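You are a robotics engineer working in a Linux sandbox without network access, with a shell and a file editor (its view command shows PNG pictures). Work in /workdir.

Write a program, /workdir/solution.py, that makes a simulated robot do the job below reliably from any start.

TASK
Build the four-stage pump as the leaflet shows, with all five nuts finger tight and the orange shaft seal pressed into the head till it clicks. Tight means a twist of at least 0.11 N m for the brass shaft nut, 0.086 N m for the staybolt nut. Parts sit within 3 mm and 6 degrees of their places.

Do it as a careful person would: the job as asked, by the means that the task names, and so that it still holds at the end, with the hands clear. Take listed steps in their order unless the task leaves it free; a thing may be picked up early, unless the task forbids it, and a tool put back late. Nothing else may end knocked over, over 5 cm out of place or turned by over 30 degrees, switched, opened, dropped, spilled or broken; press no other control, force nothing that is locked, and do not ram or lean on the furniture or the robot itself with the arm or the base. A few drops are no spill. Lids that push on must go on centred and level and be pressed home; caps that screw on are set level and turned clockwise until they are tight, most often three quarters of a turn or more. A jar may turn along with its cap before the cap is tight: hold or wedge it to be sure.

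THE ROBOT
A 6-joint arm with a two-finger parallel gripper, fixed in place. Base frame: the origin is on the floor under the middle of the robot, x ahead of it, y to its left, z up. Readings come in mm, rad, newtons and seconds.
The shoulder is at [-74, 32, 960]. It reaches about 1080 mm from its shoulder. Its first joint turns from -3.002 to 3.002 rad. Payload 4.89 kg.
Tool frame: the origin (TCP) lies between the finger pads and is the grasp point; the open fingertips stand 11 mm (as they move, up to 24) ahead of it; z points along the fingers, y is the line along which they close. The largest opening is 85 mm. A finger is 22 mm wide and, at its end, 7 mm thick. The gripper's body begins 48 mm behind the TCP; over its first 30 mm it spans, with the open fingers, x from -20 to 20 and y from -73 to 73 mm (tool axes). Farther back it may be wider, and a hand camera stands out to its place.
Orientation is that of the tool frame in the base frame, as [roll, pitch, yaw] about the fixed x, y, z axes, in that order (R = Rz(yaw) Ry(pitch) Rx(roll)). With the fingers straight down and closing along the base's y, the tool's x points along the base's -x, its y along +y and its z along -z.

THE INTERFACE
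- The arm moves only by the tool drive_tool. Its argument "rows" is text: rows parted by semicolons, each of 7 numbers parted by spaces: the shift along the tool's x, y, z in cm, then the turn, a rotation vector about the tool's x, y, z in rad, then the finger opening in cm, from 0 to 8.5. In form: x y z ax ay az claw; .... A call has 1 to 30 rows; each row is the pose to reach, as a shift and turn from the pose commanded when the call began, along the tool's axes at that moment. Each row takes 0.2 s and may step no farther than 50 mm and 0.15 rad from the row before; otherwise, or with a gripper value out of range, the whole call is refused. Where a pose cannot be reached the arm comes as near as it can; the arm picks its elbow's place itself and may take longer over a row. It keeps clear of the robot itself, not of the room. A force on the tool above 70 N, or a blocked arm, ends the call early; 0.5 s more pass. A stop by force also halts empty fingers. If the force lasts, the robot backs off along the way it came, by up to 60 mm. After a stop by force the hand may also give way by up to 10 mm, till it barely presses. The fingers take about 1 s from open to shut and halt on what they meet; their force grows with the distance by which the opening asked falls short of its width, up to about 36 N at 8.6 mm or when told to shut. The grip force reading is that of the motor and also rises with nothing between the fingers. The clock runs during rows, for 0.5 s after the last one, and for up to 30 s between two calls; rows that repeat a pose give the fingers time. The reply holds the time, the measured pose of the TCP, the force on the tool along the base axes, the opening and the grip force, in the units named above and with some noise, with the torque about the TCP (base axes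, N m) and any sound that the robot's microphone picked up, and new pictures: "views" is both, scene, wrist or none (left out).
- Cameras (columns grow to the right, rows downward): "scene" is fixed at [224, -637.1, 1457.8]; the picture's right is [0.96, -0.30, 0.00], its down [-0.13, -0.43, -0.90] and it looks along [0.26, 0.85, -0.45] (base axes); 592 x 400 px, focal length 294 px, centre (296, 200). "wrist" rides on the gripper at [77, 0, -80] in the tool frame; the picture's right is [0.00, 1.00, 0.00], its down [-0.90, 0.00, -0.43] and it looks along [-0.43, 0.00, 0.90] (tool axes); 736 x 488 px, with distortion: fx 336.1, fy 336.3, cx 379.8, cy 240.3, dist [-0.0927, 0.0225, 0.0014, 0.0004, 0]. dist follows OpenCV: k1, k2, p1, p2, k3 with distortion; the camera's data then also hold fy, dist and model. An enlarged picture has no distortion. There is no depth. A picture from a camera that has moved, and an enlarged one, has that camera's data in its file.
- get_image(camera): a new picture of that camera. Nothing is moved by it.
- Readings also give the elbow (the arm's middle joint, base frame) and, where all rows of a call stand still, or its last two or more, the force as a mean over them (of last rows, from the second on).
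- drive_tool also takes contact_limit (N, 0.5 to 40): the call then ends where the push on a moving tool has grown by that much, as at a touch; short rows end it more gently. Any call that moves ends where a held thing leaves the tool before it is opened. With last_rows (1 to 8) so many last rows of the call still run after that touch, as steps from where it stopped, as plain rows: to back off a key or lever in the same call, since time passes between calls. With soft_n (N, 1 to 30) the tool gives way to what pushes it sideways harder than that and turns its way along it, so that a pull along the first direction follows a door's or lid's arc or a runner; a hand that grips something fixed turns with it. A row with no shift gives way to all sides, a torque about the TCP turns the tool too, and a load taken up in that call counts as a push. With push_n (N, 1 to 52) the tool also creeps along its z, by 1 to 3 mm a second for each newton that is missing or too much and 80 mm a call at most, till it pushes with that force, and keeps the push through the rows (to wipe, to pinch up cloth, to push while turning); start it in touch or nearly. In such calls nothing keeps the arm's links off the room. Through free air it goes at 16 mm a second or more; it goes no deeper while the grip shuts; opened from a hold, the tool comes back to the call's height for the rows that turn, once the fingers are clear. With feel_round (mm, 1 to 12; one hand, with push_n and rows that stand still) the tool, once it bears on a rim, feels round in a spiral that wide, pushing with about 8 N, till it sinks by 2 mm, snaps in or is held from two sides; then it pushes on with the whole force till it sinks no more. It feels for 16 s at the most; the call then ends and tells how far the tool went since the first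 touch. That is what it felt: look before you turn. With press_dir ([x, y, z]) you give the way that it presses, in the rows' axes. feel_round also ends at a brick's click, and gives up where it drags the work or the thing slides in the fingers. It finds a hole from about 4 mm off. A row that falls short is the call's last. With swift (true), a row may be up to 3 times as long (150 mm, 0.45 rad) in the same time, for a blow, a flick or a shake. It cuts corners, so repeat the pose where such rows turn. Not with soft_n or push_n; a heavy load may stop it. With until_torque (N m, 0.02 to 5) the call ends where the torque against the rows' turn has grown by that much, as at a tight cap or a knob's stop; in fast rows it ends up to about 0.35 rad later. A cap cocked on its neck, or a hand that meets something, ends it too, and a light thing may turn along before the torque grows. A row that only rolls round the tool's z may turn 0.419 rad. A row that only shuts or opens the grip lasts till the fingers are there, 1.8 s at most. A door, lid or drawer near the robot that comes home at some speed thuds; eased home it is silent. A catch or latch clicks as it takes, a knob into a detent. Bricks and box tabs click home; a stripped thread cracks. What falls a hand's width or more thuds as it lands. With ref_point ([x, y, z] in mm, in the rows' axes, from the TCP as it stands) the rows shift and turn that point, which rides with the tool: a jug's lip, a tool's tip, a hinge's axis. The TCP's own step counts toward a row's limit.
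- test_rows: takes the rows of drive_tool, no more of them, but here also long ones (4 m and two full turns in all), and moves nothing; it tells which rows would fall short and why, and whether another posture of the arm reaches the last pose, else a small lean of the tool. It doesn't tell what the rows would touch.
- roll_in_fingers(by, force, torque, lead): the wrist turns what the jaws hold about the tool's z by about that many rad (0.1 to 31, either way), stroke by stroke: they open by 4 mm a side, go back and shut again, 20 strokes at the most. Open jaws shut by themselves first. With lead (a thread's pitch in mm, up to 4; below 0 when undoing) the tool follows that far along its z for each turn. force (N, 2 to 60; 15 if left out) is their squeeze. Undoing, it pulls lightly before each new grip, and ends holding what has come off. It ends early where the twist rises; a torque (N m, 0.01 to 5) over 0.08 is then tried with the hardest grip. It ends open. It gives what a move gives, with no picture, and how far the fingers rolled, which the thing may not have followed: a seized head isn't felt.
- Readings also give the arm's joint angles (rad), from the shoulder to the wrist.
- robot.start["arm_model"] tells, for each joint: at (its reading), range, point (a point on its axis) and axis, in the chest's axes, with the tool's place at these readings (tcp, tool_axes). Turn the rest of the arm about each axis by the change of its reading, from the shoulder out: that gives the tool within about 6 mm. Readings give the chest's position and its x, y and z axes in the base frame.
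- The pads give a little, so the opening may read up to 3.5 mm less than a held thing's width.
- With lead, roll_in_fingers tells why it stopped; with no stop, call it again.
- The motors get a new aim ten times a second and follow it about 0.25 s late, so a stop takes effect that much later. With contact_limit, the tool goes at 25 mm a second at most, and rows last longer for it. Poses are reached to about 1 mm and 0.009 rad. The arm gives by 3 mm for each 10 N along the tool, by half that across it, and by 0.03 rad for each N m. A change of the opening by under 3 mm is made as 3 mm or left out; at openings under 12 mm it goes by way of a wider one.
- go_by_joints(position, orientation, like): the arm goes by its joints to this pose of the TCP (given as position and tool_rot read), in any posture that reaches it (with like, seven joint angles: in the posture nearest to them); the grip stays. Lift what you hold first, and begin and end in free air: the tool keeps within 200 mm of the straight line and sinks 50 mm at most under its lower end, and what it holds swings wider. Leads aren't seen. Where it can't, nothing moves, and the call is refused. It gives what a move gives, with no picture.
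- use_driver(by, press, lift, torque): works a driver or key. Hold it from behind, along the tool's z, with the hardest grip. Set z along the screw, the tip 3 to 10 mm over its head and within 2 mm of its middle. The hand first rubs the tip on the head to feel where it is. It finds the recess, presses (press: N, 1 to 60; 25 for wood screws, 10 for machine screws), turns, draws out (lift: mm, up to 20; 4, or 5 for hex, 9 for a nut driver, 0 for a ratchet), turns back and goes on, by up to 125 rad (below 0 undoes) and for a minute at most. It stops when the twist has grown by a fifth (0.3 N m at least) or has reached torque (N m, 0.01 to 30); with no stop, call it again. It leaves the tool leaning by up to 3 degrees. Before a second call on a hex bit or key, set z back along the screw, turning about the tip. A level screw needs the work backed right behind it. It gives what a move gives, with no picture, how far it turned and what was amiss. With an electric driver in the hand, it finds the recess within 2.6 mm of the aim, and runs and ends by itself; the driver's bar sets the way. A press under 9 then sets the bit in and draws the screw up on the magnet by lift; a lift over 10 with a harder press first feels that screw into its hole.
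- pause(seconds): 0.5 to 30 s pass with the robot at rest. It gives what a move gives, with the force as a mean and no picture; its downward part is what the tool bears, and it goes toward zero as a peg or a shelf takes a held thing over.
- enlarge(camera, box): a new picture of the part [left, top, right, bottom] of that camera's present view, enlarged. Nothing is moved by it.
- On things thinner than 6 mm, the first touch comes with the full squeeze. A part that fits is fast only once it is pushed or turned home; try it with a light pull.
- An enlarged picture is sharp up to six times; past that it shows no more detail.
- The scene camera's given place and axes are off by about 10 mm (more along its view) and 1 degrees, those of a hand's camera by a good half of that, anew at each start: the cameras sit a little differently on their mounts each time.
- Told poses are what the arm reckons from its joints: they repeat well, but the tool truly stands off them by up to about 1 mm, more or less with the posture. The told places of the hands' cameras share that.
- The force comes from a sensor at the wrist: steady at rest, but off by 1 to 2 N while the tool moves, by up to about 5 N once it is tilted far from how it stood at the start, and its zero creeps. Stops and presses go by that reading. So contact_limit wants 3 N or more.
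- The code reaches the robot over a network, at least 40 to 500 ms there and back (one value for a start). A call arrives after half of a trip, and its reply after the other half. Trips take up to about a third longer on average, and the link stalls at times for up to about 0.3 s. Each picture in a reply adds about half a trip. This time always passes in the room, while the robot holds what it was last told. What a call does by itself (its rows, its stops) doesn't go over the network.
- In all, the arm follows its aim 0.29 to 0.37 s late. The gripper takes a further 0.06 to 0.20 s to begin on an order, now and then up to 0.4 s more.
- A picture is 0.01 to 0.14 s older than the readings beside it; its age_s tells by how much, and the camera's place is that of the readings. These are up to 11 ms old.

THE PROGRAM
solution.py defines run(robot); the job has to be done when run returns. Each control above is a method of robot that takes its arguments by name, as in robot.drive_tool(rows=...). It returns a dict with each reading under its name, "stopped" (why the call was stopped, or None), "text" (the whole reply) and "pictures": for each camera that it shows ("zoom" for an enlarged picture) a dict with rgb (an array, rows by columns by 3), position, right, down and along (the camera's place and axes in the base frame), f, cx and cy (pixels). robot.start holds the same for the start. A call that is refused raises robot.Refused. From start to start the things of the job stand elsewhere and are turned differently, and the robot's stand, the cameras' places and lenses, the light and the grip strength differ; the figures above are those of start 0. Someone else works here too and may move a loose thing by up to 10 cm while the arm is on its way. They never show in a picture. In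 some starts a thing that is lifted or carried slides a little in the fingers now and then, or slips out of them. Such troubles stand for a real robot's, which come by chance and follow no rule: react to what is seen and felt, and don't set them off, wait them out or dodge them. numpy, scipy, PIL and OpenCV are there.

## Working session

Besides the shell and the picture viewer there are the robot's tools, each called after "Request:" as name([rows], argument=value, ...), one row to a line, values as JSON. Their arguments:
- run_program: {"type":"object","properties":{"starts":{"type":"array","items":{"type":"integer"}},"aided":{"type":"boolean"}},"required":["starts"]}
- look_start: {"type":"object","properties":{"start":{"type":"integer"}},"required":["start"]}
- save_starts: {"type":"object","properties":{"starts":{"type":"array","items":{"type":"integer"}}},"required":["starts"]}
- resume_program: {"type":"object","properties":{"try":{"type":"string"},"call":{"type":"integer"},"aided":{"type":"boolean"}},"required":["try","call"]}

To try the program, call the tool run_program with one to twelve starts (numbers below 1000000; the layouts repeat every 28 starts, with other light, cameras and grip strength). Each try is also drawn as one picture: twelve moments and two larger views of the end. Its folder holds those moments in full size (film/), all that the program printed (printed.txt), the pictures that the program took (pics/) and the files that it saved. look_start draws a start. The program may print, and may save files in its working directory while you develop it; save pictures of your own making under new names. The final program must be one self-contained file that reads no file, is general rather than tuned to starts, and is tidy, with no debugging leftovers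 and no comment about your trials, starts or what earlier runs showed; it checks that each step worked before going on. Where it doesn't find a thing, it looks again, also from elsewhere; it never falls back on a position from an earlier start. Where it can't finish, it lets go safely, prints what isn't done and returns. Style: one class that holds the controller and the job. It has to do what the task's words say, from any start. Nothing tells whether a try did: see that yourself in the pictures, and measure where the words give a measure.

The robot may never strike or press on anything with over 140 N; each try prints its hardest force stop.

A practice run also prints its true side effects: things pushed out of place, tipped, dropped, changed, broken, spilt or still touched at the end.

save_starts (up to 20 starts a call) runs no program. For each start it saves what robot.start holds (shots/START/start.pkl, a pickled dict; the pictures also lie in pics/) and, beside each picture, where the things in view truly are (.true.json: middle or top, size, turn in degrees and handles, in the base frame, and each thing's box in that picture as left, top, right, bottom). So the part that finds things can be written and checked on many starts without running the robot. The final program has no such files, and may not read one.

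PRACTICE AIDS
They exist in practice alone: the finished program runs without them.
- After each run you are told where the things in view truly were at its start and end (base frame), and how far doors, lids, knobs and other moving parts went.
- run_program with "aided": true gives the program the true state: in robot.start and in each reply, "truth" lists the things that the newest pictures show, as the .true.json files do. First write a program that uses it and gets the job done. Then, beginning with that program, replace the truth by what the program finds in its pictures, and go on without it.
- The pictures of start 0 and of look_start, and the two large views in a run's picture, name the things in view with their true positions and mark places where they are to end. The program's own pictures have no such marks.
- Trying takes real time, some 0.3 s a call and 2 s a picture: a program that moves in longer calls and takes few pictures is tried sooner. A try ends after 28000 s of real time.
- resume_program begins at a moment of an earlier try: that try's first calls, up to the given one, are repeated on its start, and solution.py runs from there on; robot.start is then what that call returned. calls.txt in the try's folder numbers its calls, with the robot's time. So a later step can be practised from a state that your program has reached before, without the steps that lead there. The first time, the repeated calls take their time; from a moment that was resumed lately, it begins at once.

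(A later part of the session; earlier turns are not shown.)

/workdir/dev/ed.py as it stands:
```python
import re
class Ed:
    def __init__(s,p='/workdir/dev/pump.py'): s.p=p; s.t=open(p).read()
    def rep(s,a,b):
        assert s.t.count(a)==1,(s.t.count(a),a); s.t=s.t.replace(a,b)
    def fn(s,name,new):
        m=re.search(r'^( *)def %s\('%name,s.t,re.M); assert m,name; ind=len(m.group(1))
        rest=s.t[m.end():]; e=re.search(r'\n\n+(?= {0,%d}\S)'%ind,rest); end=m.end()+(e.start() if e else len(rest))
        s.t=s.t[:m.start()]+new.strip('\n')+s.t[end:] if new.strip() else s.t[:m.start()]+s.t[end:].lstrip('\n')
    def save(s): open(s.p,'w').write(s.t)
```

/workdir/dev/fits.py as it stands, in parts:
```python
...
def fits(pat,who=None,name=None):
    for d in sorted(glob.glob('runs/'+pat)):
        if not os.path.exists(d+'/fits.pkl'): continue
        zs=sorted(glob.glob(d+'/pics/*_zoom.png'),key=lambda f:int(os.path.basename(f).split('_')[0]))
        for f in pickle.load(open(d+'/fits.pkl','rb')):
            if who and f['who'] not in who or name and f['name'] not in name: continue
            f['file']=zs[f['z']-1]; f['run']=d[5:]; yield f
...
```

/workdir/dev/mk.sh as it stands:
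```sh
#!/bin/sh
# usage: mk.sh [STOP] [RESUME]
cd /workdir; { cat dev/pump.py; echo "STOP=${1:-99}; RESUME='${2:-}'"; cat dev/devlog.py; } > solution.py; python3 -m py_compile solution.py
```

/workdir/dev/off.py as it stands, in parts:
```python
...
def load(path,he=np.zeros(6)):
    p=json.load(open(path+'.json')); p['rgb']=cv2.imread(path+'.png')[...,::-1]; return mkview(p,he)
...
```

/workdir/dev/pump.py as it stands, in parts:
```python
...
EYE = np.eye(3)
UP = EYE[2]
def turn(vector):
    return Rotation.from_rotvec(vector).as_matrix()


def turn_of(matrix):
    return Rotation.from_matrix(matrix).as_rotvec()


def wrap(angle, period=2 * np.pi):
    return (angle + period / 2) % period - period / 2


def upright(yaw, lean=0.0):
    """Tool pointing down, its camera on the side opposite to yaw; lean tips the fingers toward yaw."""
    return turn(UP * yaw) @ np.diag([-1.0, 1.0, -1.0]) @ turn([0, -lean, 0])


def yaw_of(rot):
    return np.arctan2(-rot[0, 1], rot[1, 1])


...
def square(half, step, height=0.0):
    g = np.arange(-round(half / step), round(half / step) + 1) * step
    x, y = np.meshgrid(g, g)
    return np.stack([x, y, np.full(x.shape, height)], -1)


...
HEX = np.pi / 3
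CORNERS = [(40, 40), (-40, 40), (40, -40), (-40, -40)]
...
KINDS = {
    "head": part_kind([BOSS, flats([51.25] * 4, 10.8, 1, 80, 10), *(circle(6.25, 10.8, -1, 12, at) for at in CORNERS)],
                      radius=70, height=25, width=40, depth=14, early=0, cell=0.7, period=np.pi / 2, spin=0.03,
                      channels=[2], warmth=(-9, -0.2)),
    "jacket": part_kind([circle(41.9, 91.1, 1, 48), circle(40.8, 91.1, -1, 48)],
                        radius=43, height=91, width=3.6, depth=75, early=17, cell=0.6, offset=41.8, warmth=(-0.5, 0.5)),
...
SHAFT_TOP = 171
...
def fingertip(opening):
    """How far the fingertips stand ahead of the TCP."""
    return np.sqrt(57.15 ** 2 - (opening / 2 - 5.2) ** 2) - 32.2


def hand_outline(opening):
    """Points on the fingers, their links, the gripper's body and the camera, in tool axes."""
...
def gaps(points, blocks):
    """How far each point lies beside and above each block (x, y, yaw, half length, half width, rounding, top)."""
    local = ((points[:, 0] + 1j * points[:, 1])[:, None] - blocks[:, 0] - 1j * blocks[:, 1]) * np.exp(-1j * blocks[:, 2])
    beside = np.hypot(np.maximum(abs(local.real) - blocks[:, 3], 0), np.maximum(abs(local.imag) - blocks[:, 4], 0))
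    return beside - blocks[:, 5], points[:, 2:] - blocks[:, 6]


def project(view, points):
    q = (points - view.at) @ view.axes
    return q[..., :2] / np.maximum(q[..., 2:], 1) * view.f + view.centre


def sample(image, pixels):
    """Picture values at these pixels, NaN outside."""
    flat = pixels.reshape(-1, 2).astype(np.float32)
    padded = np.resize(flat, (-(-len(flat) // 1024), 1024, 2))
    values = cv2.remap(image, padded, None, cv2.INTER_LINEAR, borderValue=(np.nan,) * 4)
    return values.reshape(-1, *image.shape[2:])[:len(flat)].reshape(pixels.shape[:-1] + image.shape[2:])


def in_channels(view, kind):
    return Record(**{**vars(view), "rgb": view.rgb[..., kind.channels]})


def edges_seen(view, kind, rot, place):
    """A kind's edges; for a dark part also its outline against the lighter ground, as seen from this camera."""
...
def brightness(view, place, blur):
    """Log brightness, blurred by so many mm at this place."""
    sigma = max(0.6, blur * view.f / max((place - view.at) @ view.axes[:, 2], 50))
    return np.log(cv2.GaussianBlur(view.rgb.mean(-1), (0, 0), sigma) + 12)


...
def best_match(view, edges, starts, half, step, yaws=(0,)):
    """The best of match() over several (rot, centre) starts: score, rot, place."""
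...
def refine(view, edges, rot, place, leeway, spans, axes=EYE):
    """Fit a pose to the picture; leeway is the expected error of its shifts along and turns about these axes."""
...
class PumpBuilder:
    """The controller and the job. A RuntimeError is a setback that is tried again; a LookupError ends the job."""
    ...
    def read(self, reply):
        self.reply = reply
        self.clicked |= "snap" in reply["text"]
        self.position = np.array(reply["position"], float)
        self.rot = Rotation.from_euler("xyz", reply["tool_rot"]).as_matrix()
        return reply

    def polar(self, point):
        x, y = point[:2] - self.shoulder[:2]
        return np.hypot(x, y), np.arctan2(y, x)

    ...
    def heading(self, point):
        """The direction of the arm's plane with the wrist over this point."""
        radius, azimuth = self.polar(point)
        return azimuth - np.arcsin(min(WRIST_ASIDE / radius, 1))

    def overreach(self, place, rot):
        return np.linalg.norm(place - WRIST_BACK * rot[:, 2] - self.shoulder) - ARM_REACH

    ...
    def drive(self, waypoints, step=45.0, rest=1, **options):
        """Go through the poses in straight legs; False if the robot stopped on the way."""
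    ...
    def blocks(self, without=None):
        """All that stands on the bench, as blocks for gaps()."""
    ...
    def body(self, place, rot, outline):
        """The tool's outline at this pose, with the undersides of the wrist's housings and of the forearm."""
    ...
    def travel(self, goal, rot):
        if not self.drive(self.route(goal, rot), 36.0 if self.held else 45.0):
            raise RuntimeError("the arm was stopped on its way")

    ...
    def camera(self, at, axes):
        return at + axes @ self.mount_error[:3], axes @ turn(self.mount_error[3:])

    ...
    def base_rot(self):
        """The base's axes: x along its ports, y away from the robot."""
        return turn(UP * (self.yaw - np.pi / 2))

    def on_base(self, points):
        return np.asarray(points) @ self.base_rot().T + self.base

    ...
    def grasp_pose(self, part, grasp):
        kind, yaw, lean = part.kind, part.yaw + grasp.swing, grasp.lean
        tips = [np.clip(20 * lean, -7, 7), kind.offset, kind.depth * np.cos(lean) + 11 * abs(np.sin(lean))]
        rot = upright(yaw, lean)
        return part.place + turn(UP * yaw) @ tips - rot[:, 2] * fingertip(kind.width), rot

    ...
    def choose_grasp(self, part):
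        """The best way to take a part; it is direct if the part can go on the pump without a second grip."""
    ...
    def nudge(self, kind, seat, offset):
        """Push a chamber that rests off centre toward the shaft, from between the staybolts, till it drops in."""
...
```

View /workdir/out/a.jpg

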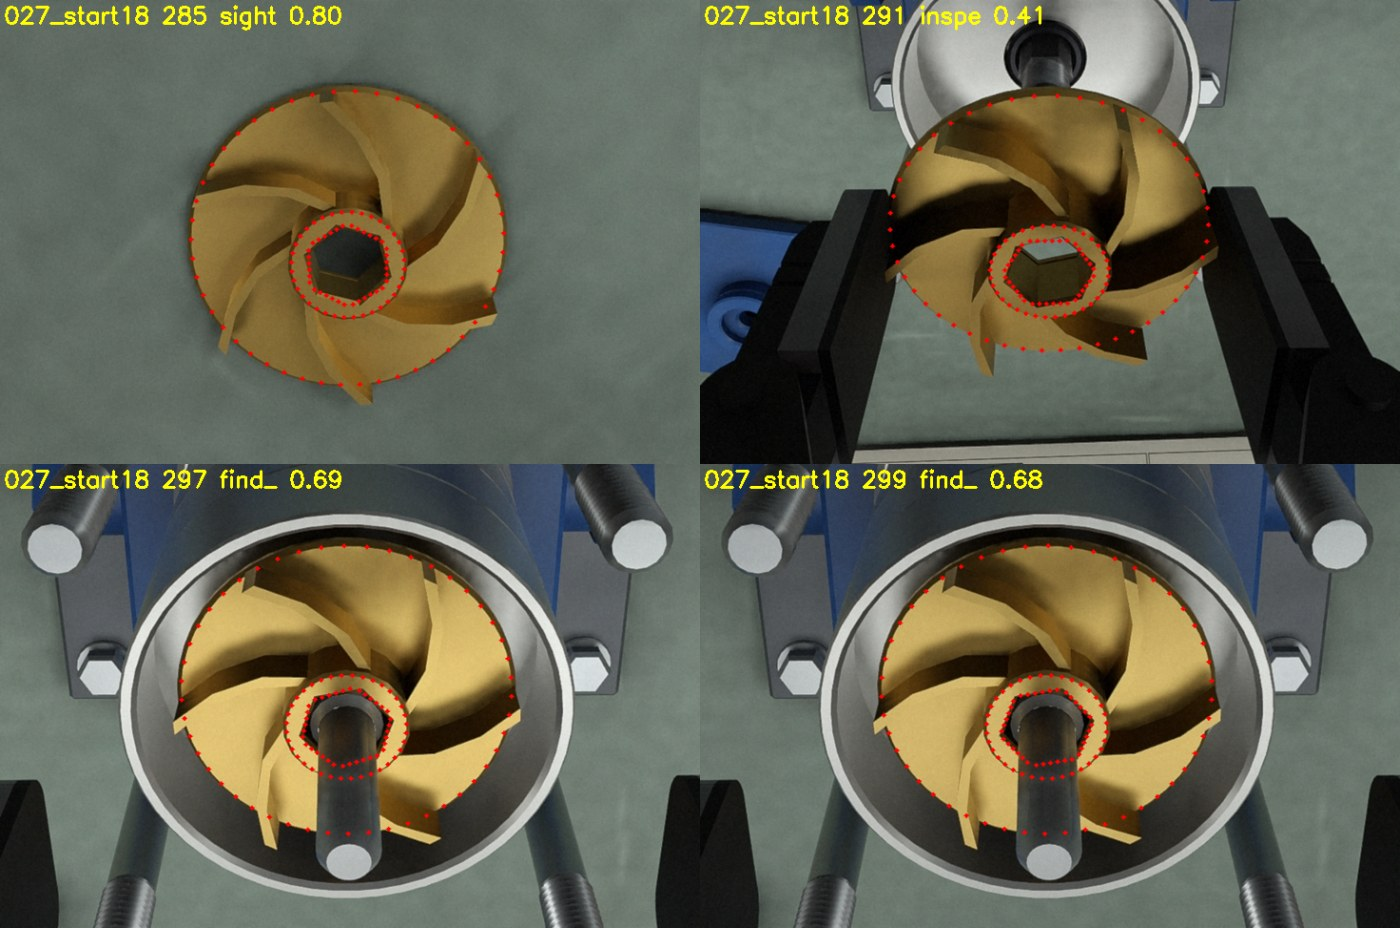

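```bash
cd /workdir && python3 - <<'E'
import glob,re
import numpy as np
for d in sorted(glob.glob('runs/02[27]_*')):
    L=open(d+'/log.txt').read().split('\n')
    for i,l in enumerate(L):
        if 'slipped' in l and 'SETBACK' in l:
            j=max(k for k in range(i) if 'PICK' in L[k])
            g=[k for k in range(j,i) if 'drive' in L[k]]
            # grip call = first with narrower width
            print(d[5:],l[:70])
            for k in g[-2:]: print('      ',re.sub(r' +',' ',L[k])[:150])
            print('      pick',re.sub(r' +',' ',L[j])[:70], 'calls', len(g))
E
```

```text
022_start3  245  507.4 SETBACK the chamber slipped out of the fingers
        244 503.4 drive [297.1 714.8 782.2] F [0.1, 0.3, -2.5] w 76.0 
        245 505.3 drive [376.8 630.5 820.5] F [0.4, 0.3, -0.9] w 5.6 stopped in row 5: the held thing left the tool; the commanded pose is now the measured o
      pick  239 489.6 PICK chamber [297.92 715.57 739.71] r 754 {'swing': 1.05, ' calls 5
022_start4  102  155.6 SETBACK the sleeve slipped out of the fingers
        101 151.9 drive [495.5 411.9 786.6] F [0.2, 0.0, -0.2] w 20.9 
        102 153.4 drive [484.7 482.8 948.3] F [0.0, -0.2, -0.3] w 0.0 heard: thud | stopped in row 8: the held thing left the tool; the commanded pose is now
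      pick  96 140.0 PICK sleeve [495.59 412.25 739.86] r 600 {'swing': 1.57, 'le calls 5
022_start4  215  349.5 SETBACK the sleeve slipped out of the fingers
        214 346.5 drive [530. 757.9 787.3] F [-0.3, 0.0, -0.4] w 20.9 
        215 348.0 drive [518.8 705.7 827.1] F [-0.3, 0.3, -0.2] w 0.0 stopped in row 4: the held thing left the tool; the commanded pose is now the measured 
      pick  209 335.6 PICK sleeve [530.68 757.57 739.86] r 892 {'swing': 0.87, 'l calls 5
022_start8  100  153.4 SETBACK the chamber slipped out of the fingers
        99 149.5 drive [353.8 465.8 782.4] F [-0.6, -0.2, -2.4] w 76.0 
        100 151.3 drive [377.1 482.4 914.9] F [-0.6, 0.1, -0.7] w 39.7 stopped in row 6: the held thing left the tool; the commanded pose is now the measured
      pick  94 132.4 PICK chamber [353.47 466.15 740.21] r 551 {'swing': 0.7, 'le calls 5
022_start8  157  268.5 SETBACK the chamber slipped out of the fingers
        156 264.0 drive [147.4 660.2 762.3] F [-0.8, 0.4, -0.2] w 76.0 
        157 266.0 drive [147.3 660.6 783.8] F [-0.5, 0.2, -0.4] w 30.4 stopped in row 4: the held thing left the tool; the commanded pose is now the measured
      pick  152 252.9 PICK chamber [147.1 661.08 740.21] r 667 {'swing': 1.22, 'l calls 4
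027_start11  130  225.1 SETBACK the chamber slipped out of the fingers
        129 221.5 drive [229.9 758.1 761.6] F [-0.6, -0.2, 0.9] w 76.0 
        130 223.2 drive [230. 757.9 783. ] F [0.3, 0.0, -0.3] w 45.2 stopped in row 4: the held thing left the tool; the commanded pose is now the measured o
      pick  125 209.5 PICK chamber [229.37 758.65 739.95] r 777 {'swing': 1.22, ' calls 4
027_start11  165  279.3 SETBACK the impeller slipped out of the fingers
        164 275.5 drive [298.6 471.7 780.3] F [-0.3, 0.1, -1.4] w 56.9 
        165 277.0 drive [354.7 520.7 931.9] F [0.0, -0.5, -0.8] w 0.0 stopped in row 7: the held thing left the tool; the commanded pose is now the measured 
      pick  159 264.5 PICK impeller [298.5 471.52 739.95] r 528 {'swing': 1.05, ' calls 5
027_start11  342  752.6 SETBACK the jacket slipped out of the fingers
        341 748.9 drive [139.1 846.2 840.1] F [-0.5, 0.5, 0.0] w 3.5 
        342 750.9 drive [138.9 846. 859.8] F [-0.1, 0.3, 0.0] w 0.0 stopped in row 4: the held thing left the tool; the commanded pose is now the measured on
      pick  337 743.8 PICK jacket [179.14 830.28 739.95] r 839 {'swing': 1.57, 'l calls 4
027_start12  132  230.3 SETBACK the impeller slipped out of the fingers
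        131 226.2 drive [ 712.8 -246.2 780.8] F [0.0, -0.2, -1.5] w 56.8 
        132 227.8 drive [ 744.9 -152.7 927.9] F [0.1, 0.1, -0.6] w 10.8 stopped in row 7: the held thing left the tool; the commanded pose is now the measure
      pick  126 214.7 PICK impeller [ 712.54 -245.86 739.79] r 697 {'swing': 5.24 calls 5
027_start12  185  323.9 SETBACK the chamber slipped out of the fingers
        184 320.0 drive [709.9 393.7 780.9] F [-0.2, -0.5, -2.2] w 75.5 
        185 321.6 drive [760. 245.4 795.9] F [0.0, -0.1, -0.4] w 19.5 stopped in row 6: the held thing left the tool; the commanded pose is now the measured 
      pick  179 306.5 PICK chamber [709.98 393.39 739.79] r 760 {'swing': 0.35, ' calls 5
027_start12  413 1130.0 SETBACK the staybolt nut slipped out of the fingers
        412 1126.6 drive [ 899. -138.7 786.6] F [-0.5, -0.1, -0.5] w 16.8 
        413 1128.1 drive [ 876.3 -101.7 870.9] F [0.0, -0.3, -0.9] w 0.0 stopped in row 5: the held thing left the tool; the commanded pose is now the measur
      pick  407 1114.6 PICK staybolt nut [ 898.24 -139.12 739.79] r 850 {'swing': calls 5
027_start14  176  353.8 SETBACK the chamber slipped out of the fingers
        175 347.5 drive [110.5 759.4 781.9] F [0.1, -0.1, -2.7] w 76.2 
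        176 349.3 drive [333. 609.3 947.1] F [-0.1, 0.5, 0.2] w 14.1 heard: thud | stopped in row 16: the held thing left the tool; the commanded pose is now
      pick  170 333.5 PICK chamber [110. 759.25 739.99] r 761 {'swing': 1.4, 'lea calls 5
027_start14  199  401.1 SETBACK the chamber slipped out of the fingers
        198 397.3 drive [218.2 720.3 782.1] F [-0.4, 0.1, -2.7] w 76.2 
        199 399.1 drive [264.1 684.4 892. ] F [-0.3, 0.2, -0.6] w 34.9 stopped in row 5: the held thing left the tool; the commanded pose is now the measured
      pick  193 379.4 PICK chamber [219.33 720.41 739.99] r 738 {'swing': 1.22, ' calls 5
027_start15  350  746.0 SETBACK the staybolt nut slipped out of the fingers
        349 742.2 drive [490.7 342.7 785.4] F [-0.3, 0.2, -0.6] w 16.8 
        350 743.5 drive [523.4 486.7 891.9] F [-0.4, 0.3, -0.6] w 0.0 heard: thud | stopped in row 9: the held thing left the tool; the commanded pose is now
      pick  344 730.8 PICK staybolt nut [490.8 341.84 738.72] r 550 {'swing': 0.0 calls 5
027_start19  101  183.4 SETBACK the sleeve slipped out of the fingers
        100 178.2 drive [ 650.1 -219. 786.7] F [-0.2, 0.1, 0.0] w 20.9 
        101 179.8 drive [ 582.3 -468.5 945.1] F [0.0, 1.4, -0.1] w 0.0 heard: thud | stopped in row 13: the held thing left the tool; the commanded pose is n
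      pick  95 165.5 PICK sleeve [ 650.35 -219.3 740.14] r 630 {'swing': 5.76, 'l calls 5
027_start19  261  530.0 SETBACK the chamber slipped out of the fingers
        260 526.1 drive [ 816.9 -365. 761.4] F [0.9, 1.5, 1.2] w 76.0 
        261 528.0 drive [ 816.7 -365. 781.6] F [0.0, -0.1, 0.6] w 25.6 stopped in row 3: the held thing left the tool; the commanded pose is now the measured
      pick  256 517.1 PICK chamber [ 816.49 -364.8 740.14] r 840 {'swing': 5.59,  calls 4
027_start19  415 1111.5 SETBACK the staybolt nut slipped out of the fingers
        414 1107.5 drive [ 316.9 -698.5 787.3] F [0.8, 0.3, -0.8] w 16.7 
        415 1109.1 drive [ 425. -618.3 914.5] F [0.8, 1.2, -0.2] w 0.0 stopped in row 8: the held thing left the tool; the commanded pose is now the measured
      pick  409 1094.8 PICK staybolt nut [ 316.72 -697.1 740.14] r 743 {'swing':  calls 5
027_start22  414 1281.4 SETBACK the staybolt nut slipped out of the fingers
        413 1277.1 drive [730.6 561.5 786.4] F [-0.7, -0.4, 0.2] w 16.8 
        414 1278.4 drive [582.3 518.6 859.8] F [-0.5, 0.0, 0.3] w 0.0 stopped in row 11: the held thing left the tool; the commanded pose is now the measured
      pick  408 1254.3 PICK staybolt nut [731.05 562.37 740.19] r 875 {'swing': 0 calls 5
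```

```bash
cd /workdir && cp dev/pump.py dev/pump_027.py && python3 - <<'E'
import sys; sys.path.insert(0,'dev')
from ed import Ed
e=Ed()
e.fn('fit_part','''
def bore_turn(view, rot, place):
    """How far an impeller's hexagonal bore is turned from this pose, by the directions of its edges."""
    cells = square(8.4, 0.15, 11.7)
    down, right = np.gradient(sample(brightness(view, place, 0.15), project(view, cells @ rot.T + place)))
    slope, spoke = np.nan_to_num(right + 1j * down), cells[..., 0] + 1j * cells[..., 1]
    on_bore = (abs(abs(spoke) - 7.2) < 1.2) & (abs(np.cos(np.angle(slope) - np.angle(spoke))) > 0.8)
    weights = on_bore * abs(slope) ** 2 / (abs(slope) ** 2 + 0.04 ** 2)
    return np.angle((weights * np.exp(6j * np.angle(slope))).sum()) / 6


def fit_part(view, kind, starts, half, yaws, leeway, axes=EYE):
    """Search for a part round these starts and fit its pose: score, rot, place."""
    view, edges = in_channels(view, kind), edges_seen(view, kind, *starts[0])
    score, rot, place = best_match(view, edges, starts, half, kind.cell, yaws)
    _, rot, place = refine(view, edges, rot, place, np.array(leeway) * [1, 1, 1, 1, 1, kind.period > 0], (1.0, 0.5), axes)
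    if kind is KINDS["impeller"]:
        rot = rot @ turn(UP * bore_turn(view, rot, place))
    return score, rot, place
''')
e.rep('''    def install(self, name, seat):''','''    def twist(self, seat, found):
        """Turn an impeller that hangs on the shaft's hexagon, with the fingertips on its vanes, till it drops."""
        error = wrap(found.yaw - self.yaw, HEX)
        self.opening = 30.0
        vanes = seat + (found.offset[2] + 9 + fingertip(self.opening)) * UP
        self.travel(np.r_[seat[:2], self.base[2] + SHAFT_TOP + 45], upright(self.yaw + error))
        self.drive([(vanes + 12 * UP, upright(self.yaw + error))], contact_limit=5)
        self.drive([(vanes - 4 * UP, upright(self.yaw + error))], step=1.5, contact_limit=3)
        self.drive([(self.aim[0], upright(self.yaw + angle)) for angle in np.linspace(error, -0.1 * np.sign(error), 12)])

    def install(self, name, seat):''')
e.rep('''                self.nudge(kind, seat, found.offset)
''','''                self.nudge(kind, seat, found.offset)
            elif name == "impeller":
                self.twist(seat, found)
''')
e.fn('clearance','''
    def clearance(self, place, rot, opening, blocks):
        points = self.body(place, rot, hand_outline(opening))
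        near = np.maximum(*gaps(points[::13], blocks)).min(0) < 90
        return np.maximum(*gaps(points, blocks[near])).min(initial=90)
''')
e.save()
E
cat > dev/t16.py <<'E'
import sys; sys.path.insert(0,'dev')
from pump import *
import pickle,time,glob,json
np.set_printoptions(precision=2,suppress=True,linewidth=220)
def job(path):
    j=PumpBuilder.__new__(PumpBuilder); st=pickle.load(open(path,'rb')); vars(j).update(st)
    for p in j.parts: p.kind=KINDS[p.name]
    j.reachable=lambda poses:True; j.route=lambda *a:[]
    return j
if __name__=='__main__':
    j=job('runs/027_start3/state13.pkl'); print(len(j.blocks()),[(p.name,((p.place-j.base)@j.base_rot()).round()) for p in j.parts], j.polar(j.base))
    for p in j.parts:
        for j.capped in (False,True):
            t=time.time(); g=j.choose_grasp(p); print(p.name,j.capped,{k:round(float(v),2) for k,v in vars(g).items() if k!='part'},'%.1fs'%(time.time()-t))
E
python3 dev/t16.py; grep -n "SETBACK\|PICK seal" runs/027_start3/log.txt | head -20
```

```text
784 [('head', array([196., 164.,   0.])), ('staybolt nut', array([ 75., 175.,   0.])), ('seal', array([ 97., -37.,   0.])), ('staybolt nut', array([228.,  51.,   0.])), ('staybolt nut', array([390., 101.,   0.])), ('staybolt nut', array([459.,  89.,   0.]))] (np.float64(624.2070378501284), np.float64(0.8535516423028559))
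head False {'swing': 6.11, 'lean': 0.0, 'direct': 1.0, 'cost': 0.0, 'opening': 56.0} 0.1s
head True {'swing': 6.11, 'lean': 0.0, 'direct': 1.0, 'cost': 0.0, 'opening': 56.0} 0.1s
staybolt nut False {'swing': 0.0, 'lean': 0.0, 'direct': 1.0, 'cost': 1.1, 'opening': 32.9} 0.1s
staybolt nut True {'swing': 0.0, 'lean': 0.0, 'direct': 1.0, 'cost': 1.1, 'opening': 32.9} 0.1s
seal False {'swing': 5.93, 'lean': 0.0, 'direct': 1.0, 'cost': 138.42, 'opening': 39.9} 2.9s
seal True {'swing': 0.35, 'lean': 0.0, 'direct': 1.0, 'cost': 136.33, 'opening': 39.9} 2.6s
staybolt nut False {'swing': 0.0, 'lean': 0.0, 'direct': 1.0, 'cost': 0.15, 'opening': 32.9} 0.0s
staybolt nut True {'swing': 0.0, 'lean': 0.0, 'direct': 1.0, 'cost': 0.15, 'opening': 32.9} 0.0s
staybolt nut False {'swing': 0.0, 'lean': 0.0, 'direct': 1.0, 'cost': 0.49, 'opening': 32.9} 0.0s
staybolt nut True {'swing': 0.0, 'lean': 0.0, 'direct': 1.0, 'cost': 0.49, 'opening': 32.9} 0.0s
staybolt nut False {'swing': 5.24, 'lean': 0.0, 'direct': 1.0, 'cost': 0.81, 'opening': 32.9} 0.0s
staybolt nut True {'swing': 5.24, 'lean': 0.0, 'direct': 1.0, 'cost': 0.81, 'opening': 32.9} 0.0s
344: 356  918.7 PICK seal [512.98 375.6  739.84] r 588 {'swing': 5.93, 'lean': 0.0, 'direct': 1.0, 'cost': 138.42, 'opening': 39.9}
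348: 359  958.7 SETBACK the fingers were stopped above the seal
351: 362  960.6 PICK seal [513.02 375.4  739.84] r 588 {'swing': 1.05, 'lean': 0.0, 'direct': 1.0, 'cost': 141.78, 'opening': 39.9}
355: 365  991.9 SETBACK the fingers were stopped above the seal
358: 372  993.4 PICK seal [513.11 375.49 739.84] r 588 {'swing': 2.79, 'lean': 0.0, 'direct': 1.0, 'cost': 148.1, 'opening': 39.9}
362: 375 1032.7 SETBACK the fingers were stopped above the seal
365: 382 1034.6 PICK seal [512.71 375.4  739.84] r 588 {'swing': 1.92, 'lean': 0.0, 'direct': 1.0, 'cost': 155.25, 'opening': 39.9}
369: 385 1073.0 SETBACK the fingers were stopped above the seal
372: 391 1074.9 PICK seal [512.76 375.65 739.84] r 588 {'swing': 4.19, 'lean': 0.0, 'direct': 1.0, 'cost': 160.31, 'opening': 32.9}
377: 395 1118.2 SETBACK the fingers were stopped above the seal
380: 400 1119.7 PICK seal [513.17 374.9  739.84] r 588 {'swing': 1.4, 'lean': 0.0, 'direct': 1.0, 'cost': 171.13, 'opening': 39.9}
385: 404 1165.9 SETBACK the fingers were stopped above the seal
388: 412 1167.9 PICK seal [513.26 375.57 739.84] r 589 {'swing': 5.76, 'lean': 0.0, 'direct': 1.0, 'cost': 175.27, 'opening': 39.9}
392: 415 1213.2 SETBACK the fingers were stopped above the seal
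395: 423 1215.1 PICK seal [513.65 375.35 739.84] r 589 {'swing': 1.75, 'lean': 0.0, 'direct': 1.0, 'cost': 195.45, 'opening': 39.9}
399: 426 1259.2 SETBACK the fingers were stopped above the seal
402: 433 1261.2 PICK seal [512.93 375.52 739.84] r 588 {'swing': 1.57, 'lean': 0.0, 'direct': 1.0, 'cost': 218.48, 'opening': 39.9}
406: 436 1297.9 SETBACK the fingers were stopped above the seal
409: 442 1299.8 PICK seal [512.93 375.46 739.84] r 588 {'swing': 4.54, 'lean': -0.15, 'direct': 0.0, 'cost': 223.03, 'opening': 39.9}
414: 446 1345.4 SETBACK the fingers were stopped above the seal
```

```bash
cd /workdir && python3 - <<'E'
import sys; sys.path.insert(0,'dev')
from fits import *
import json
# top view of the base from a calibration picture to locate the bolt heads
F=[f for f in fits('027_start18',['find_on_pump'],['chamber'])][0]
import pickle
st=pickle.load(open('runs/027_start18/state00.pkl','rb'))
zs=sorted(glob.glob('runs/027_start18/pics/*_zoom.png'),key=lambda f:int(os.path.basename(f).split('_')[0]))
j=PumpBuilder.__new__(PumpBuilder); vars(j).update(st)
ims=[]
for z in (zs[9],zs[5]):
    d=json.load(open(z[:-4]+'.json')); told=np.array(d['position']),np.array([d[k] for k in('right','down','along')]).T
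    at,axes=j.camera(*told); v=Record(rgb=cv2.imread(z).astype(np.float32),at=at,axes=axes,f=d['f'],centre=np.array([d['cx'],d['cy']]))
    im=np.nan_to_num(sample(v.rgb,project(v,j.on_base(square(100,0.3,14))))).astype(np.uint8)[::-1].copy()
    for k in range(-100,101,20):
        p=int((k+100)/0.3); cv2.line(im,(p,0),(p,666),(0,255,255),1); cv2.line(im,(0,p),(666,p),(0,255,255),1)
    ims.append(im)
cv2.imwrite('out/a.jpg',np.hstack(ims))
E
```

```text
(no output)
```

View /workdir/out/a.jpg

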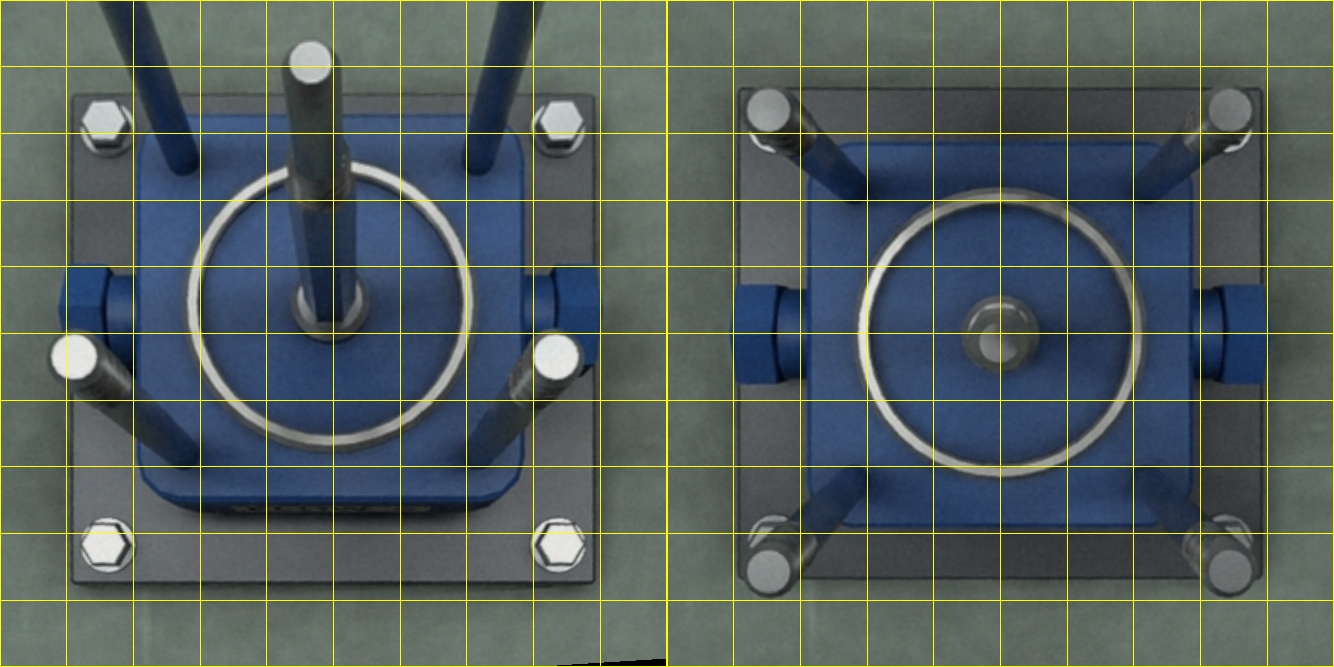

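```bash
cd /workdir && python3 - <<'E'
import sys; sys.path.insert(0,'dev')
from ed import Ed
e=Ed()
e.rep('''    beside = np.hypot(np.maximum(abs(local.real) - blocks[:, 3], 0), np.maximum(abs(local.imag) - blocks[:, 4], 0))
''','''    along, across = abs(local.real) - blocks[:, 3], abs(local.imag) - blocks[:, 4]
    beside = np.hypot(np.maximum(along, 0), np.maximum(across, 0)) + np.minimum(np.maximum(along, across), 0)
''')
e.rep('(x, y, yaw, 75, 80, 0, bench + 16), (x, y, yaw, 52, 52, 0, bench + 47), (x, y, yaw, 20, 76, 0, bench + 45),','(x, y, yaw, 75, 80, 0, bench + 9), (x, y, yaw, 52, 52, 0, bench + 47), (x, y, yaw, 16, 77, 0, bench + 45),')
e.rep('''        blocks += [(*self.on_base((*at, 0))[:2], 0, 0, 0, 5, bench + 154) for at in CORNERS]
''','''        blocks += [(*self.on_base((*at, 0))[:2], 0, 0, 0, 5, bench + 154) for at in CORNERS]
        blocks += [(*self.on_base((*np.sign(at) * [68, 63], 0))[:2], 0, 0, 0, 8, bench + 16) for at in CORNERS]
''')
e.rep("tips = [np.clip(20 * lean, -7, 7), kind.offset,","tips = [grasp.ahead, kind.offset,")
e.rep('''        for k in range(36):
            aligned = kind.period != HEX or k % 6 == 0
            for lean in np.arange(-4, 5) * 0.15:
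                grasp = Record(part=part, swing=k * np.pi / 18, lean=lean, direct=aligned and lean == 0)
                place, rot = self.grasp_pose(part, grasp)
                wound = abs(wrap(yaw_of(rot) - self.heading(place)))
                foiled = sum(0.1 / (0.1 + np.linalg.norm(turn_of(rot.T @ tried))) for tried in part.foiled)
                grasp.cost = 40 * (not grasp.direct) + 10 * (not aligned) + 40 * abs(lean) + 3 * wound + 60 * foiled
                if wound < 2.9 and self.overreach(place, rot) < 0:
                    options.append(grasp)
''','''        for k, lean, ahead in product(range(36), np.arange(-4, 5) * 0.15, range(-6, 7, 3)):
            aligned = kind.period != HEX or k % 6 == 0
            grasp = Record(part=part, swing=k * np.pi / 18, lean=lean, ahead=ahead, direct=aligned and lean == ahead == 0)
            place, rot = self.grasp_pose(part, grasp)
            wound = abs(wrap(yaw_of(rot) - self.heading(place)))
            foiled = sum(0.1 / (0.1 + np.linalg.norm(turn_of(rot.T @ tried))) for tried in part.foiled)
            grasp.cost = (40 * (not grasp.direct) + 10 * (not aligned) + 40 * abs(lean) + 3 * wound + 60 * foiled
                          + 2 * abs(ahead - np.clip(20 * lean, -6, 6)))
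            covered = kind.height - kind.depth - (11 - ahead * np.sign(lean)) * np.tan(abs(lean))
            if wound < 2.9 and covered > 3 and self.overreach(place, rot) < 0:
                options.append(grasp)
''')
e.rep("from types import SimpleNamespace as Record\n","from itertools import product\nfrom types import SimpleNamespace as Record\n")
e.save()
E
python3 dev/t16.py; cat > dev/t17.py <<'E'
import sys; sys.path.insert(0,'dev')
from t16 import *
j=job('runs/027_start3/state13.pkl'); j.parts=[]
for name in ('staybolt nut','seal'):
  k=KINDS[name]; r=k.radius-1
  for j.capped in (False,True):
    for at in [(80+r,0),(80+r,-37),(80+r,63),(0,75+r),(0,-75-r),(40,-75-r),(-60,75+r)]:
        p=Record(name=name,kind=k,place=j.on_base((*at,0)),yaw=j.yaw+0.3,foiled=[]); j.parts=[p]
        t=time.time(); g=j.choose_grasp(p); c=j.clearance(*j.grasp_pose(p,g),g.opening,j.blocks(p))
        print(name,j.capped,at,{k:round(float(v),2) for k,v in vars(g).items() if k!='part'},'clear %.1f %.1fs'%(c,time.time()-t))
E
python3 dev/t17.py
```

```text
788 [('head', array([196., 164.,   0.])), ('staybolt nut', array([ 75., 175.,   0.])), ('seal', array([ 97., -37.,   0.])), ('staybolt nut', array([228.,  51.,   0.])), ('staybolt nut', array([390., 101.,   0.])), ('staybolt nut', array([459.,  89.,   0.]))] (np.float64(624.2070378501284), np.float64(0.8535516423028559))
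head False {'swing': 6.11, 'lean': 0.0, 'ahead': 0.0, 'direct': 1.0, 'cost': 0.0, 'opening': 56.0} 0.1s
head True {'swing': 6.11, 'lean': 0.0, 'ahead': 0.0, 'direct': 1.0, 'cost': 0.0, 'opening': 56.0} 0.1s
staybolt nut False {'swing': 0.0, 'lean': 0.0, 'ahead': 0.0, 'direct': 1.0, 'cost': 1.1, 'opening': 32.9} 0.1s
staybolt nut True {'swing': 0.0, 'lean': 0.0, 'ahead': 0.0, 'direct': 1.0, 'cost': 1.1, 'opening': 32.9} 0.1s
seal False {'swing': 2.27, 'lean': 0.15, 'ahead': -3.0, 'direct': 0.0, 'cost': 63.46, 'opening': 39.9} 5.2s
seal True {'swing': 2.27, 'lean': 0.15, 'ahead': -3.0, 'direct': 0.0, 'cost': 63.46, 'opening': 39.9} 5.5s
staybolt nut False {'swing': 0.0, 'lean': 0.0, 'ahead': 0.0, 'direct': 1.0, 'cost': 0.15, 'opening': 32.9} 0.1s
staybolt nut True {'swing': 0.0, 'lean': 0.0, 'ahead': 0.0, 'direct': 1.0, 'cost': 0.15, 'opening': 32.9} 0.1s
staybolt nut False {'swing': 0.0, 'lean': 0.0, 'ahead': 0.0, 'direct': 1.0, 'cost': 0.49, 'opening': 32.9} 0.1s
staybolt nut True {'swing': 0.0, 'lean': 0.0, 'ahead': 0.0, 'direct': 1.0, 'cost': 0.49, 'opening': 32.9} 0.1s
staybolt nut False {'swing': 5.24, 'lean': 0.0, 'ahead': 0.0, 'direct': 1.0, 'cost': 0.81, 'opening': 32.9} 0.1s
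staybolt nut True {'swing': 5.24, 'lean': 0.0, 'ahead': 0.0, 'direct': 1.0, 'cost': 0.81, 'opening': 32.9} 0.1s
staybolt nut False (89, 0) {'swing': 1.22, 'lean': 0.15, 'ahead': -6.0, 'direct': 0.0, 'cost': 96.85, 'opening': 32.9} clear 3.1 9.1s
staybolt nut False (89, -37) {'swing': 1.22, 'lean': 0.15, 'ahead': -6.0, 'direct': 0.0, 'cost': 96.91, 'opening': 32.9} clear 3.1 9.2s
staybolt nut False (89, 63) {'swing': 4.54, 'lean': -0.6, 'ahead': -6.0, 'direct': 0.0, 'cost': 89.72, 'opening': 32.9} clear 4.0 9.3s
staybolt nut False (0, 84) {'swing': 5.93, 'lean': -0.45, 'ahead': -3.0, 'direct': 0.0, 'cost': 90.49, 'opening': 32.9} clear 3.3 11.5s
staybolt nut False (0, -84) {'swing': 5.93, 'lean': 0.45, 'ahead': 3.0, 'direct': 0.0, 'cost': 90.62, 'opening': 32.9} clear 3.3 9.0s
staybolt nut False (40, -84) {'swing': 5.93, 'lean': 0.15, 'ahead': -6.0, 'direct': 0.0, 'cost': 91.97, 'opening': 32.9} clear 3.1 9.3s
staybolt nut False (-60, 84) {'swing': 5.93, 'lean': 0.0, 'ahead': 6.0, 'direct': 0.0, 'cost': 82.78, 'opening': 32.9} clear 2.5 9.1s
staybolt nut True (89, 0) {'swing': 1.22, 'lean': 0.15, 'ahead': -6.0, 'direct': 0.0, 'cost': 96.85, 'opening': 32.9} clear 3.1 9.5s
staybolt nut True (89, -37) {'swing': 1.22, 'lean': 0.15, 'ahead': -6.0, 'direct': 0.0, 'cost': 96.91, 'opening': 32.9} clear 3.1 9.3s
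staybolt nut True (89, 63) {'swing': 4.54, 'lean': -0.6, 'ahead': -6.0, 'direct': 0.0, 'cost': 89.72, 'opening': 32.9} clear 4.0 9.1s
staybolt nut True (0, 84) {'swing': 2.97, 'lean': 0.45, 'ahead': 3.0, 'direct': 0.0, 'cost': 98.89, 'opening': 32.9} clear 3.3 9.3s
staybolt nut True (0, -84) {'swing': 5.93, 'lean': 0.45, 'ahead': 3.0, 'direct': 0.0, 'cost': 90.62, 'opening': 32.9} clear 3.3 9.0s
staybolt nut True (40, -84) {'swing': 5.93, 'lean': 0.45, 'ahead': 3.0, 'direct': 0.0, 'cost': 99.04, 'opening': 25.9} clear 2.8 8.9s
staybolt nut True (-60, 84) {'swing': 5.93, 'lean': -0.6, 'ahead': -6.0, 'direct': 0.0, 'cost': 195.54, 'opening': 32.9} clear 2.4 9.1s
seal False (91, 0) {'swing': 1.22, 'lean': 0.15, 'ahead': -6.0, 'direct': 0.0, 'cost': 75.43, 'opening': 39.9} clear 5.0 9.9s
seal False (91, -37) {'swing': 1.22, 'lean': 0.15, 'ahead': -6.0, 'direct': 0.0, 'cost': 75.49, 'opening': 39.9} clear 5.0 8.6s
seal False (91, 63) {'swing': 1.4, 'lean': 0.15, 'ahead': -3.0, 'direct': 0.0, 'cost': 64.47, 'opening': 39.9} clear 5.9 5.8s
seal False (0, 86) {'swing': 5.93, 'lean': -0.45, 'ahead': -6.0, 'direct': 0.0, 'cost': 68.28, 'opening': 39.9} clear 4.3 7.3s
seal False (0, -86) {'swing': 5.93, 'lean': 0.45, 'ahead': 6.0, 'direct': 0.0, 'cost': 68.42, 'opening': 39.9} clear 4.3 7.2s
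seal False (40, -86) {'swing': 5.93, 'lean': 0.15, 'ahead': -6.0, 'direct': 0.0, 'cost': 70.54, 'opening': 39.9} clear 5.0 7.8s
seal False (-60, 86) {'swing': 5.93, 'lean': 0.0, 'ahead': 6.0, 'direct': 0.0, 'cost': 61.81, 'opening': 39.9} clear 4.4 5.5s
seal True (91, 0) {'swing': 1.22, 'lean': 0.15, 'ahead': -6.0, 'direct': 0.0, 'cost': 75.43, 'opening': 39.9} clear 5.0 10.1s
seal True (91, -37) {'swing': 1.22, 'lean': 0.15, 'ahead': -6.0, 'direct': 0.0, 'cost': 75.49, 'opening': 39.9} clear 5.0 8.8s
seal True (91, 63) {'swing': 4.54, 'lean': -0.6, 'ahead': -6.0, 'direct': 0.0, 'cost': 67.49, 'opening': 39.9} clear 7.2 7.0s
seal True (0, 86) {'swing': 5.93, 'lean': -0.6, 'ahead': -6.0, 'direct': 0.0, 'cost': 73.08, 'opening': 39.9} clear 4.5 8.8s
seal True (0, -86) {'swing': 5.93, 'lean': 0.45, 'ahead': 6.0, 'direct': 0.0, 'cost': 68.42, 'opening': 39.9} clear 4.3 7.3s
seal True (40, -86) {'swing': 5.93, 'lean': 0.45, 'ahead': 3.0, 'direct': 0.0, 'cost': 75.87, 'opening': 39.9} clear 4.1 8.6s
seal True (-60, 86) {'swing': 5.93, 'lean': -0.6, 'ahead': -6.0, 'direct': 0.0, 'cost': 72.84, 'opening': 39.9} clear 4.5 8.7s
```

```bash
cd /workdir && python3 - <<'E'
import pickle
st=pickle.load(open('runs/027_start18/state10.pkl','rb'))
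st['on_pump']=True; st['parts']=[p for p in st['parts'] if p.name!='impeller']
pickle.dump(st,open('dev/s18.pkl','wb'))
E
sh dev/mk.sh 11 /workdir/dev/s18.pkl; sed -n 295,299p runs/027_start18/calls.txt | cut -c1-150
```

```text
295 458.5 s drive_tool
296 460.0 s drive_tool
297 460.0 s enlarge
298 461.9 s drive_tool
299 461.9 s enlarge
```

Request:
resume_program(try="027_start18", call=297, aided=true)

```text
start 18: the program ran to its end; ended at 708 s after 142 calls; force stops 0; side effects: none; picture: runs/028_start18/film.png
truly, at the start (base frame, mm): stage chamber middle [431.0, 672.0, 753.0], turned 128.0 degrees; stage impeller middle [504.0, 277.0, 746.0], turned 26.0 degrees; stage chamber middle [189.0, 750.0, 753.0], turned 40.0 degrees; stage impeller middle [610.0, 345.0, 746.0], turned 176.0 degrees; spacer sleeve middle [279.0, 643.0, 745.0], turned -58.0 degrees; stage chamber middle [365.0, 797.0, 753.0], turned 69.0 degrees; stage impeller middle [889.0, 262.0, 746.0], turned -45.0 degrees; spacer sleeve middle [345.0, 525.0, 745.0], turned -66.0 degrees; stage chamber middle [578.0, 612.0, 753.0], turned 64.0 degrees; stage impeller middle [786.0, 292.0, 746.0], turned 80.0 degrees; outer jacket middle [352.0, 979.0, 786.0], turned 33.0 degrees; pump head middle [713.0, 496.0, 752.0], turned -55.0 degrees; brass shaft nut middle [325.0, 573.0, 745.0], turned 46.0 degrees; orange shaft seal middle [738.0, 356.0, 745.0], turned 123.0 degrees; staybolt nut middle [739.0, 69.0, 745.0], turned -164.0 degrees; staybolt nut middle [597.0, 252.0, 745.0], turned 171.0 degrees
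truly, at the end (base frame, mm): stage chamber middle [471.0, 471.0, 818.0], turned 121.0 degrees; stage chamber middle [470.0, 471.0, 796.0], turned 14.0 degrees; stage chamber middle [471.0, 471.0, 862.0], turned 54.0 degrees; stage impeller middle [470.0, 470.0, 862.0], turned 15.0 degrees; stage chamber middle [471.0, 471.0, 840.0], turned 68.0 degrees; outer jacket middle [352.0, 979.0, 786.0], turned 33.0 degrees; pump head middle [713.0, 496.0, 752.0], turned -55.0 degrees; brass shaft nut middle [325.0, 573.0, 745.0], turned 46.0 degrees; orange shaft seal middle [738.0, 356.0, 745.0], turned 123.0 degrees; staybolt nut middle [597.0, 252.0, 745.0], turned 171.0 degrees; staybolt nut middle [525.0, 190.0, 745.0], turned 40.0 degrees; staybolt nut middle [685.0, 285.0, 745.0], turned -34.0 degrees; leaflet middle [708.0, 794.0, 873.0], turned -42.0 degrees
Stopped: dev stop. Not done: shaft nut, jacket, head, staybolt nut, staybolt nut, staybolt nut, staybolt nut, seal.
["10:the impeller isn't down on its seat", "10:the impeller isn't down on its seat"]
```

```bash
cd /workdir && cut -c1-170 runs/028_start18/log.txt | sed -e 's/  */ /g' | head -48; grep ONPUMP runs/028_start18/log.txt | cut -c1-120
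```

```text
 0 460.0 SURVEY ['jacket', 'impeller'] 0.0
 1 460.0 drive [ 430.8 423.4 1099.7] F [0.1, -0.3, -0.1] w 84.9 
 7 462.8 drive [ 226.7 645.1 1099.2] F [0.1, 0.0, 0.0] w 84.9 
 13 471.6 drive [ 647.3 219.4 1100.3] F [0.0, 0.4, 0.1] w 84.9 
 19 482.4 drive [ 411. 618.7 1099.8] F [0.1, -0.1, 0.2] w 84.9 
 25 492.2 drive [ 622.9 403.9 1099.8] F [-0.2, 0.1, -0.1] w 84.9 
 31 500.8 drive [ 250.8 444.2 1098.9] F [-0.1, 0.2, 0.2] w 84.9 
 37 509.9 drive [ 450.1 239.4 1100. ] F [-0.6, 0.5, -0.2] w 84.9 
 43 518.1 drive [ 179.8 770.8 1098.5] F [-0.1, 0.1, -0.2] w 84.9 
 49 529.0 fit identify jacket 0.51 [351.14 979.53 740.14] d [-0.18 0.72 0.47] turn [0. 0. 0.]
 50 529.0 drive [ 799.1 251.6 1097.6] F [-0.2, 0.0, -0.1] w 84.9 
 51 541.9 drive [ 819.1 179.1 1099.2] F [-0.4, -0.1, -0.2] w 84.9 
 57 544.2 drive [ 150.6 690.3 1099.4] F [-0.4, 0.5, -0.1] w 84.9 
 58 555.1 drive [ 41. 684.6 1099.9] F [0.1, 0.2, 0.0] w 84.9 
 64 556.8 drive [ 674.6 146.2 1098.1] F [0.0, 0.4, 0.3] w 84.9 
 65 567.8 drive [ 683.5 34.1 1099. ] F [-0.3, 0.3, 0.3] w 84.9 
 70 569.4 SURVEYED missing ['impeller'] 8 base [469.66 470.46 739.67] 0.7859732898326296
 70 569.4 STEP 10 impeller
 71 569.4 drive [452.4 453.4 955.7] F [0.0, -0.1, 0.0] w 84.9 
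 72 579.1 fit find_on_pump impeller 0.67 [469.67 470.7 866.19] d [ 0.01 0.25 10.52] turn [ 1.35 -0.84 10.26]
 72 579.1 ONPUMP [-0.17 0.18 10.52] yaw -4.7 [('impeller', [0.0, -0.0, 132.0], 1)]
 73 579.1 drive [470.4 470.6 956. ] F [-0.2, -0.1, -0.1] w 30.4 
 74 581.4 drive {'contact_limit': 5} [469.8 470.3 911. ] F [0.0, 0.2, 0.3] w 30.4 
 75 584.0 drive {'contact_limit': 3} [470.4 470.9 899.6] F [-0.2, 0.0, 0.8] w 30.4 stopped in row 11: the force on the tool changed by as much as was asked; the com
 76 586.8 drive [469.3 470.6 899.7] F [-0.3, 0.1, -0.2] w 30.4 
 77 590.0 drive [469.5 470.6 950.6] F [0.1, -0.1, -0.3] w 30.4 
 78 591.3 drive [451.8 452.5 955.6] F [-0.3, -0.1, -0.5] w 50.4 
 79 592.8 fit find_on_pump impeller 0.68 [469.78 470.75 866.08] d [ 0.12 0.3 10.41] turn [-0.14 -0.54 9.74]
 79 592.8 ONPUMP [-0.12 0.3 10.41] yaw -5.2 [('impeller', [0.0, -0.0, 132.0], 1)]
 80 592.8 drive [469.6 470.5 955.4] F [-0.4, -0.1, 0.0] w 30.4 
 81 595.0 drive {'contact_limit': 5} [469.6 470.7 910.6] F [-0.2, -0.2, 0.4] w 30.4 
 82 597.7 drive {'contact_limit': 3} [469.6 470.4 899.4] F [-0.3, 0.3, 0.6] w 30.4 stopped in row 11: the force on the tool changed by as much as was asked; the com
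 83 600.5 drive [469.7 470.2 899.8] F [0.0, 0.0, 0.3] w 30.4 
 84 603.7 drive [469.7 470.2 950.8] F [0.0, 0.2, 0.1] w 30.4 
 85 604.9 drive [452.2 453.2 955.7] F [-0.1, 0.1, -0.3] w 50.4 
 86 606.5 fit find_on_pump impeller 0.68 [469.97 470.61 866.31] d [ 0.31 0.16 10.64] turn [-0.16 0.15 9.4 ]
 86 606.5 ONPUMP [ 0.11 0.33 10.64] yaw -5.6 [('impeller', [0.0, -0.0, 132.0], 0)]
 87 606.5 drive [469.1 470.3 955.6] F [-0.5, -0.1, 0.1] w 30.4 
 88 608.7 drive {'contact_limit': 5} [469.6 470.7 911.2] F [0.0, -0.3, 0.1] w 30.4 
 89 611.3 drive {'contact_limit': 3} [470. 470.5 899.2] F [0.1, -0.1, 0.6] w 30.4 stopped in row 10: the force on the tool changed by as much as was asked; the com
 90 613.9 drive [469.8 470.6 899.6] F [-0.5, 0.2, 0.4] w 30.4 
 91 617.2 drive [469.4 470.4 950.9] F [-0.4, 0.2, -0.3] w 30.4 
 92 618.4 drive [451.9 452.7 955.7] F [-0.2, 0.5, -0.2] w 50.4 
 93 620.0 fit find_on_pump impeller 0.69 [469.93 470.49 865.99] d [ 0.27 0.03 10.33] turn [0.27 0.17 9.28]
 93 620.0 ONPUMP [ 0.17 0.21 10.33] yaw -5.7 [('impeller', [0.0, -0.0, 132.0], 0)]
 94 620.0 drive [469.6 470.9 955.7] F [-0.4, 0.0, 0.1] w 30.4 
 95 622.6 drive {'contact_limit': 5} [469.8 470.2 911.5] F [-0.2, 0.1, 0.1] w 30.4 
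 96 625.2 drive {'contact_limit': 3} [469.9 470.5 899.5] F [-0.3, 0.2, 0.7] w 30.4 stopped in row 10: the force on the tool changed by as much as was asked; the com
  72  579.1 ONPUMP [-0.17  0.18 10.52] yaw -4.7 [('impeller', [0.0, -0.0, 132.0], 1)]
  79  592.8 ONPUMP [-0.12  0.3  10.41] yaw -5.2 [('impeller', [0.0, -0.0, 132.0], 1)]
  86  606.5 ONPUMP [ 0.11  0.33 10.64] yaw -5.6 [('impeller', [0.0, -0.0, 132.0], 0)]
  93  620.0 ONPUMP [ 0.17  0.21 10.33] yaw -5.7 [('impeller', [0.0, -0.0, 132.0], 0)]
 100  633.8 ONPUMP [-0.12  0.33 10.2 ] yaw -6.0 [('impeller', [0.0, -0.0, 132.0], 0)]
 102  635.8 ONPUMP [-0.15  0.34 10.57] yaw -6.1 [('impeller', [0.0, -0.0, 132.0], 0)]
 109  649.3 ONPUMP [ 0.05  0.31 10.54] yaw -6.7 [('impeller', [0.0, -0.0, 132.0], 0)]
 116  662.8 ONPUMP [-0.09  0.28 10.56] yaw -7.5 [('impeller', [0.0, -0.0, 132.0], 0)]
 123  676.3 ONPUMP [-0.15  0.33 10.21] yaw -7.8 [('impeller', [0.0, -0.0, 132.0], 0)]
 130  689.8 ONPUMP [-0.11  0.25 10.01] yaw -8.6 [('impeller', [0.0, -0.0, 132.0], 0)]
 133  692.8 ONPUMP [-0.1   0.22 10.04] yaw -8.4 [('impeller', [0.0, -0.0, 132.0], 0)]
 140  706.2 ONPUMP [-0.32  0.3   0.3 ] yaw -14.6 [('impeller', [0.0, -0.0, 122.0], 0)]
```

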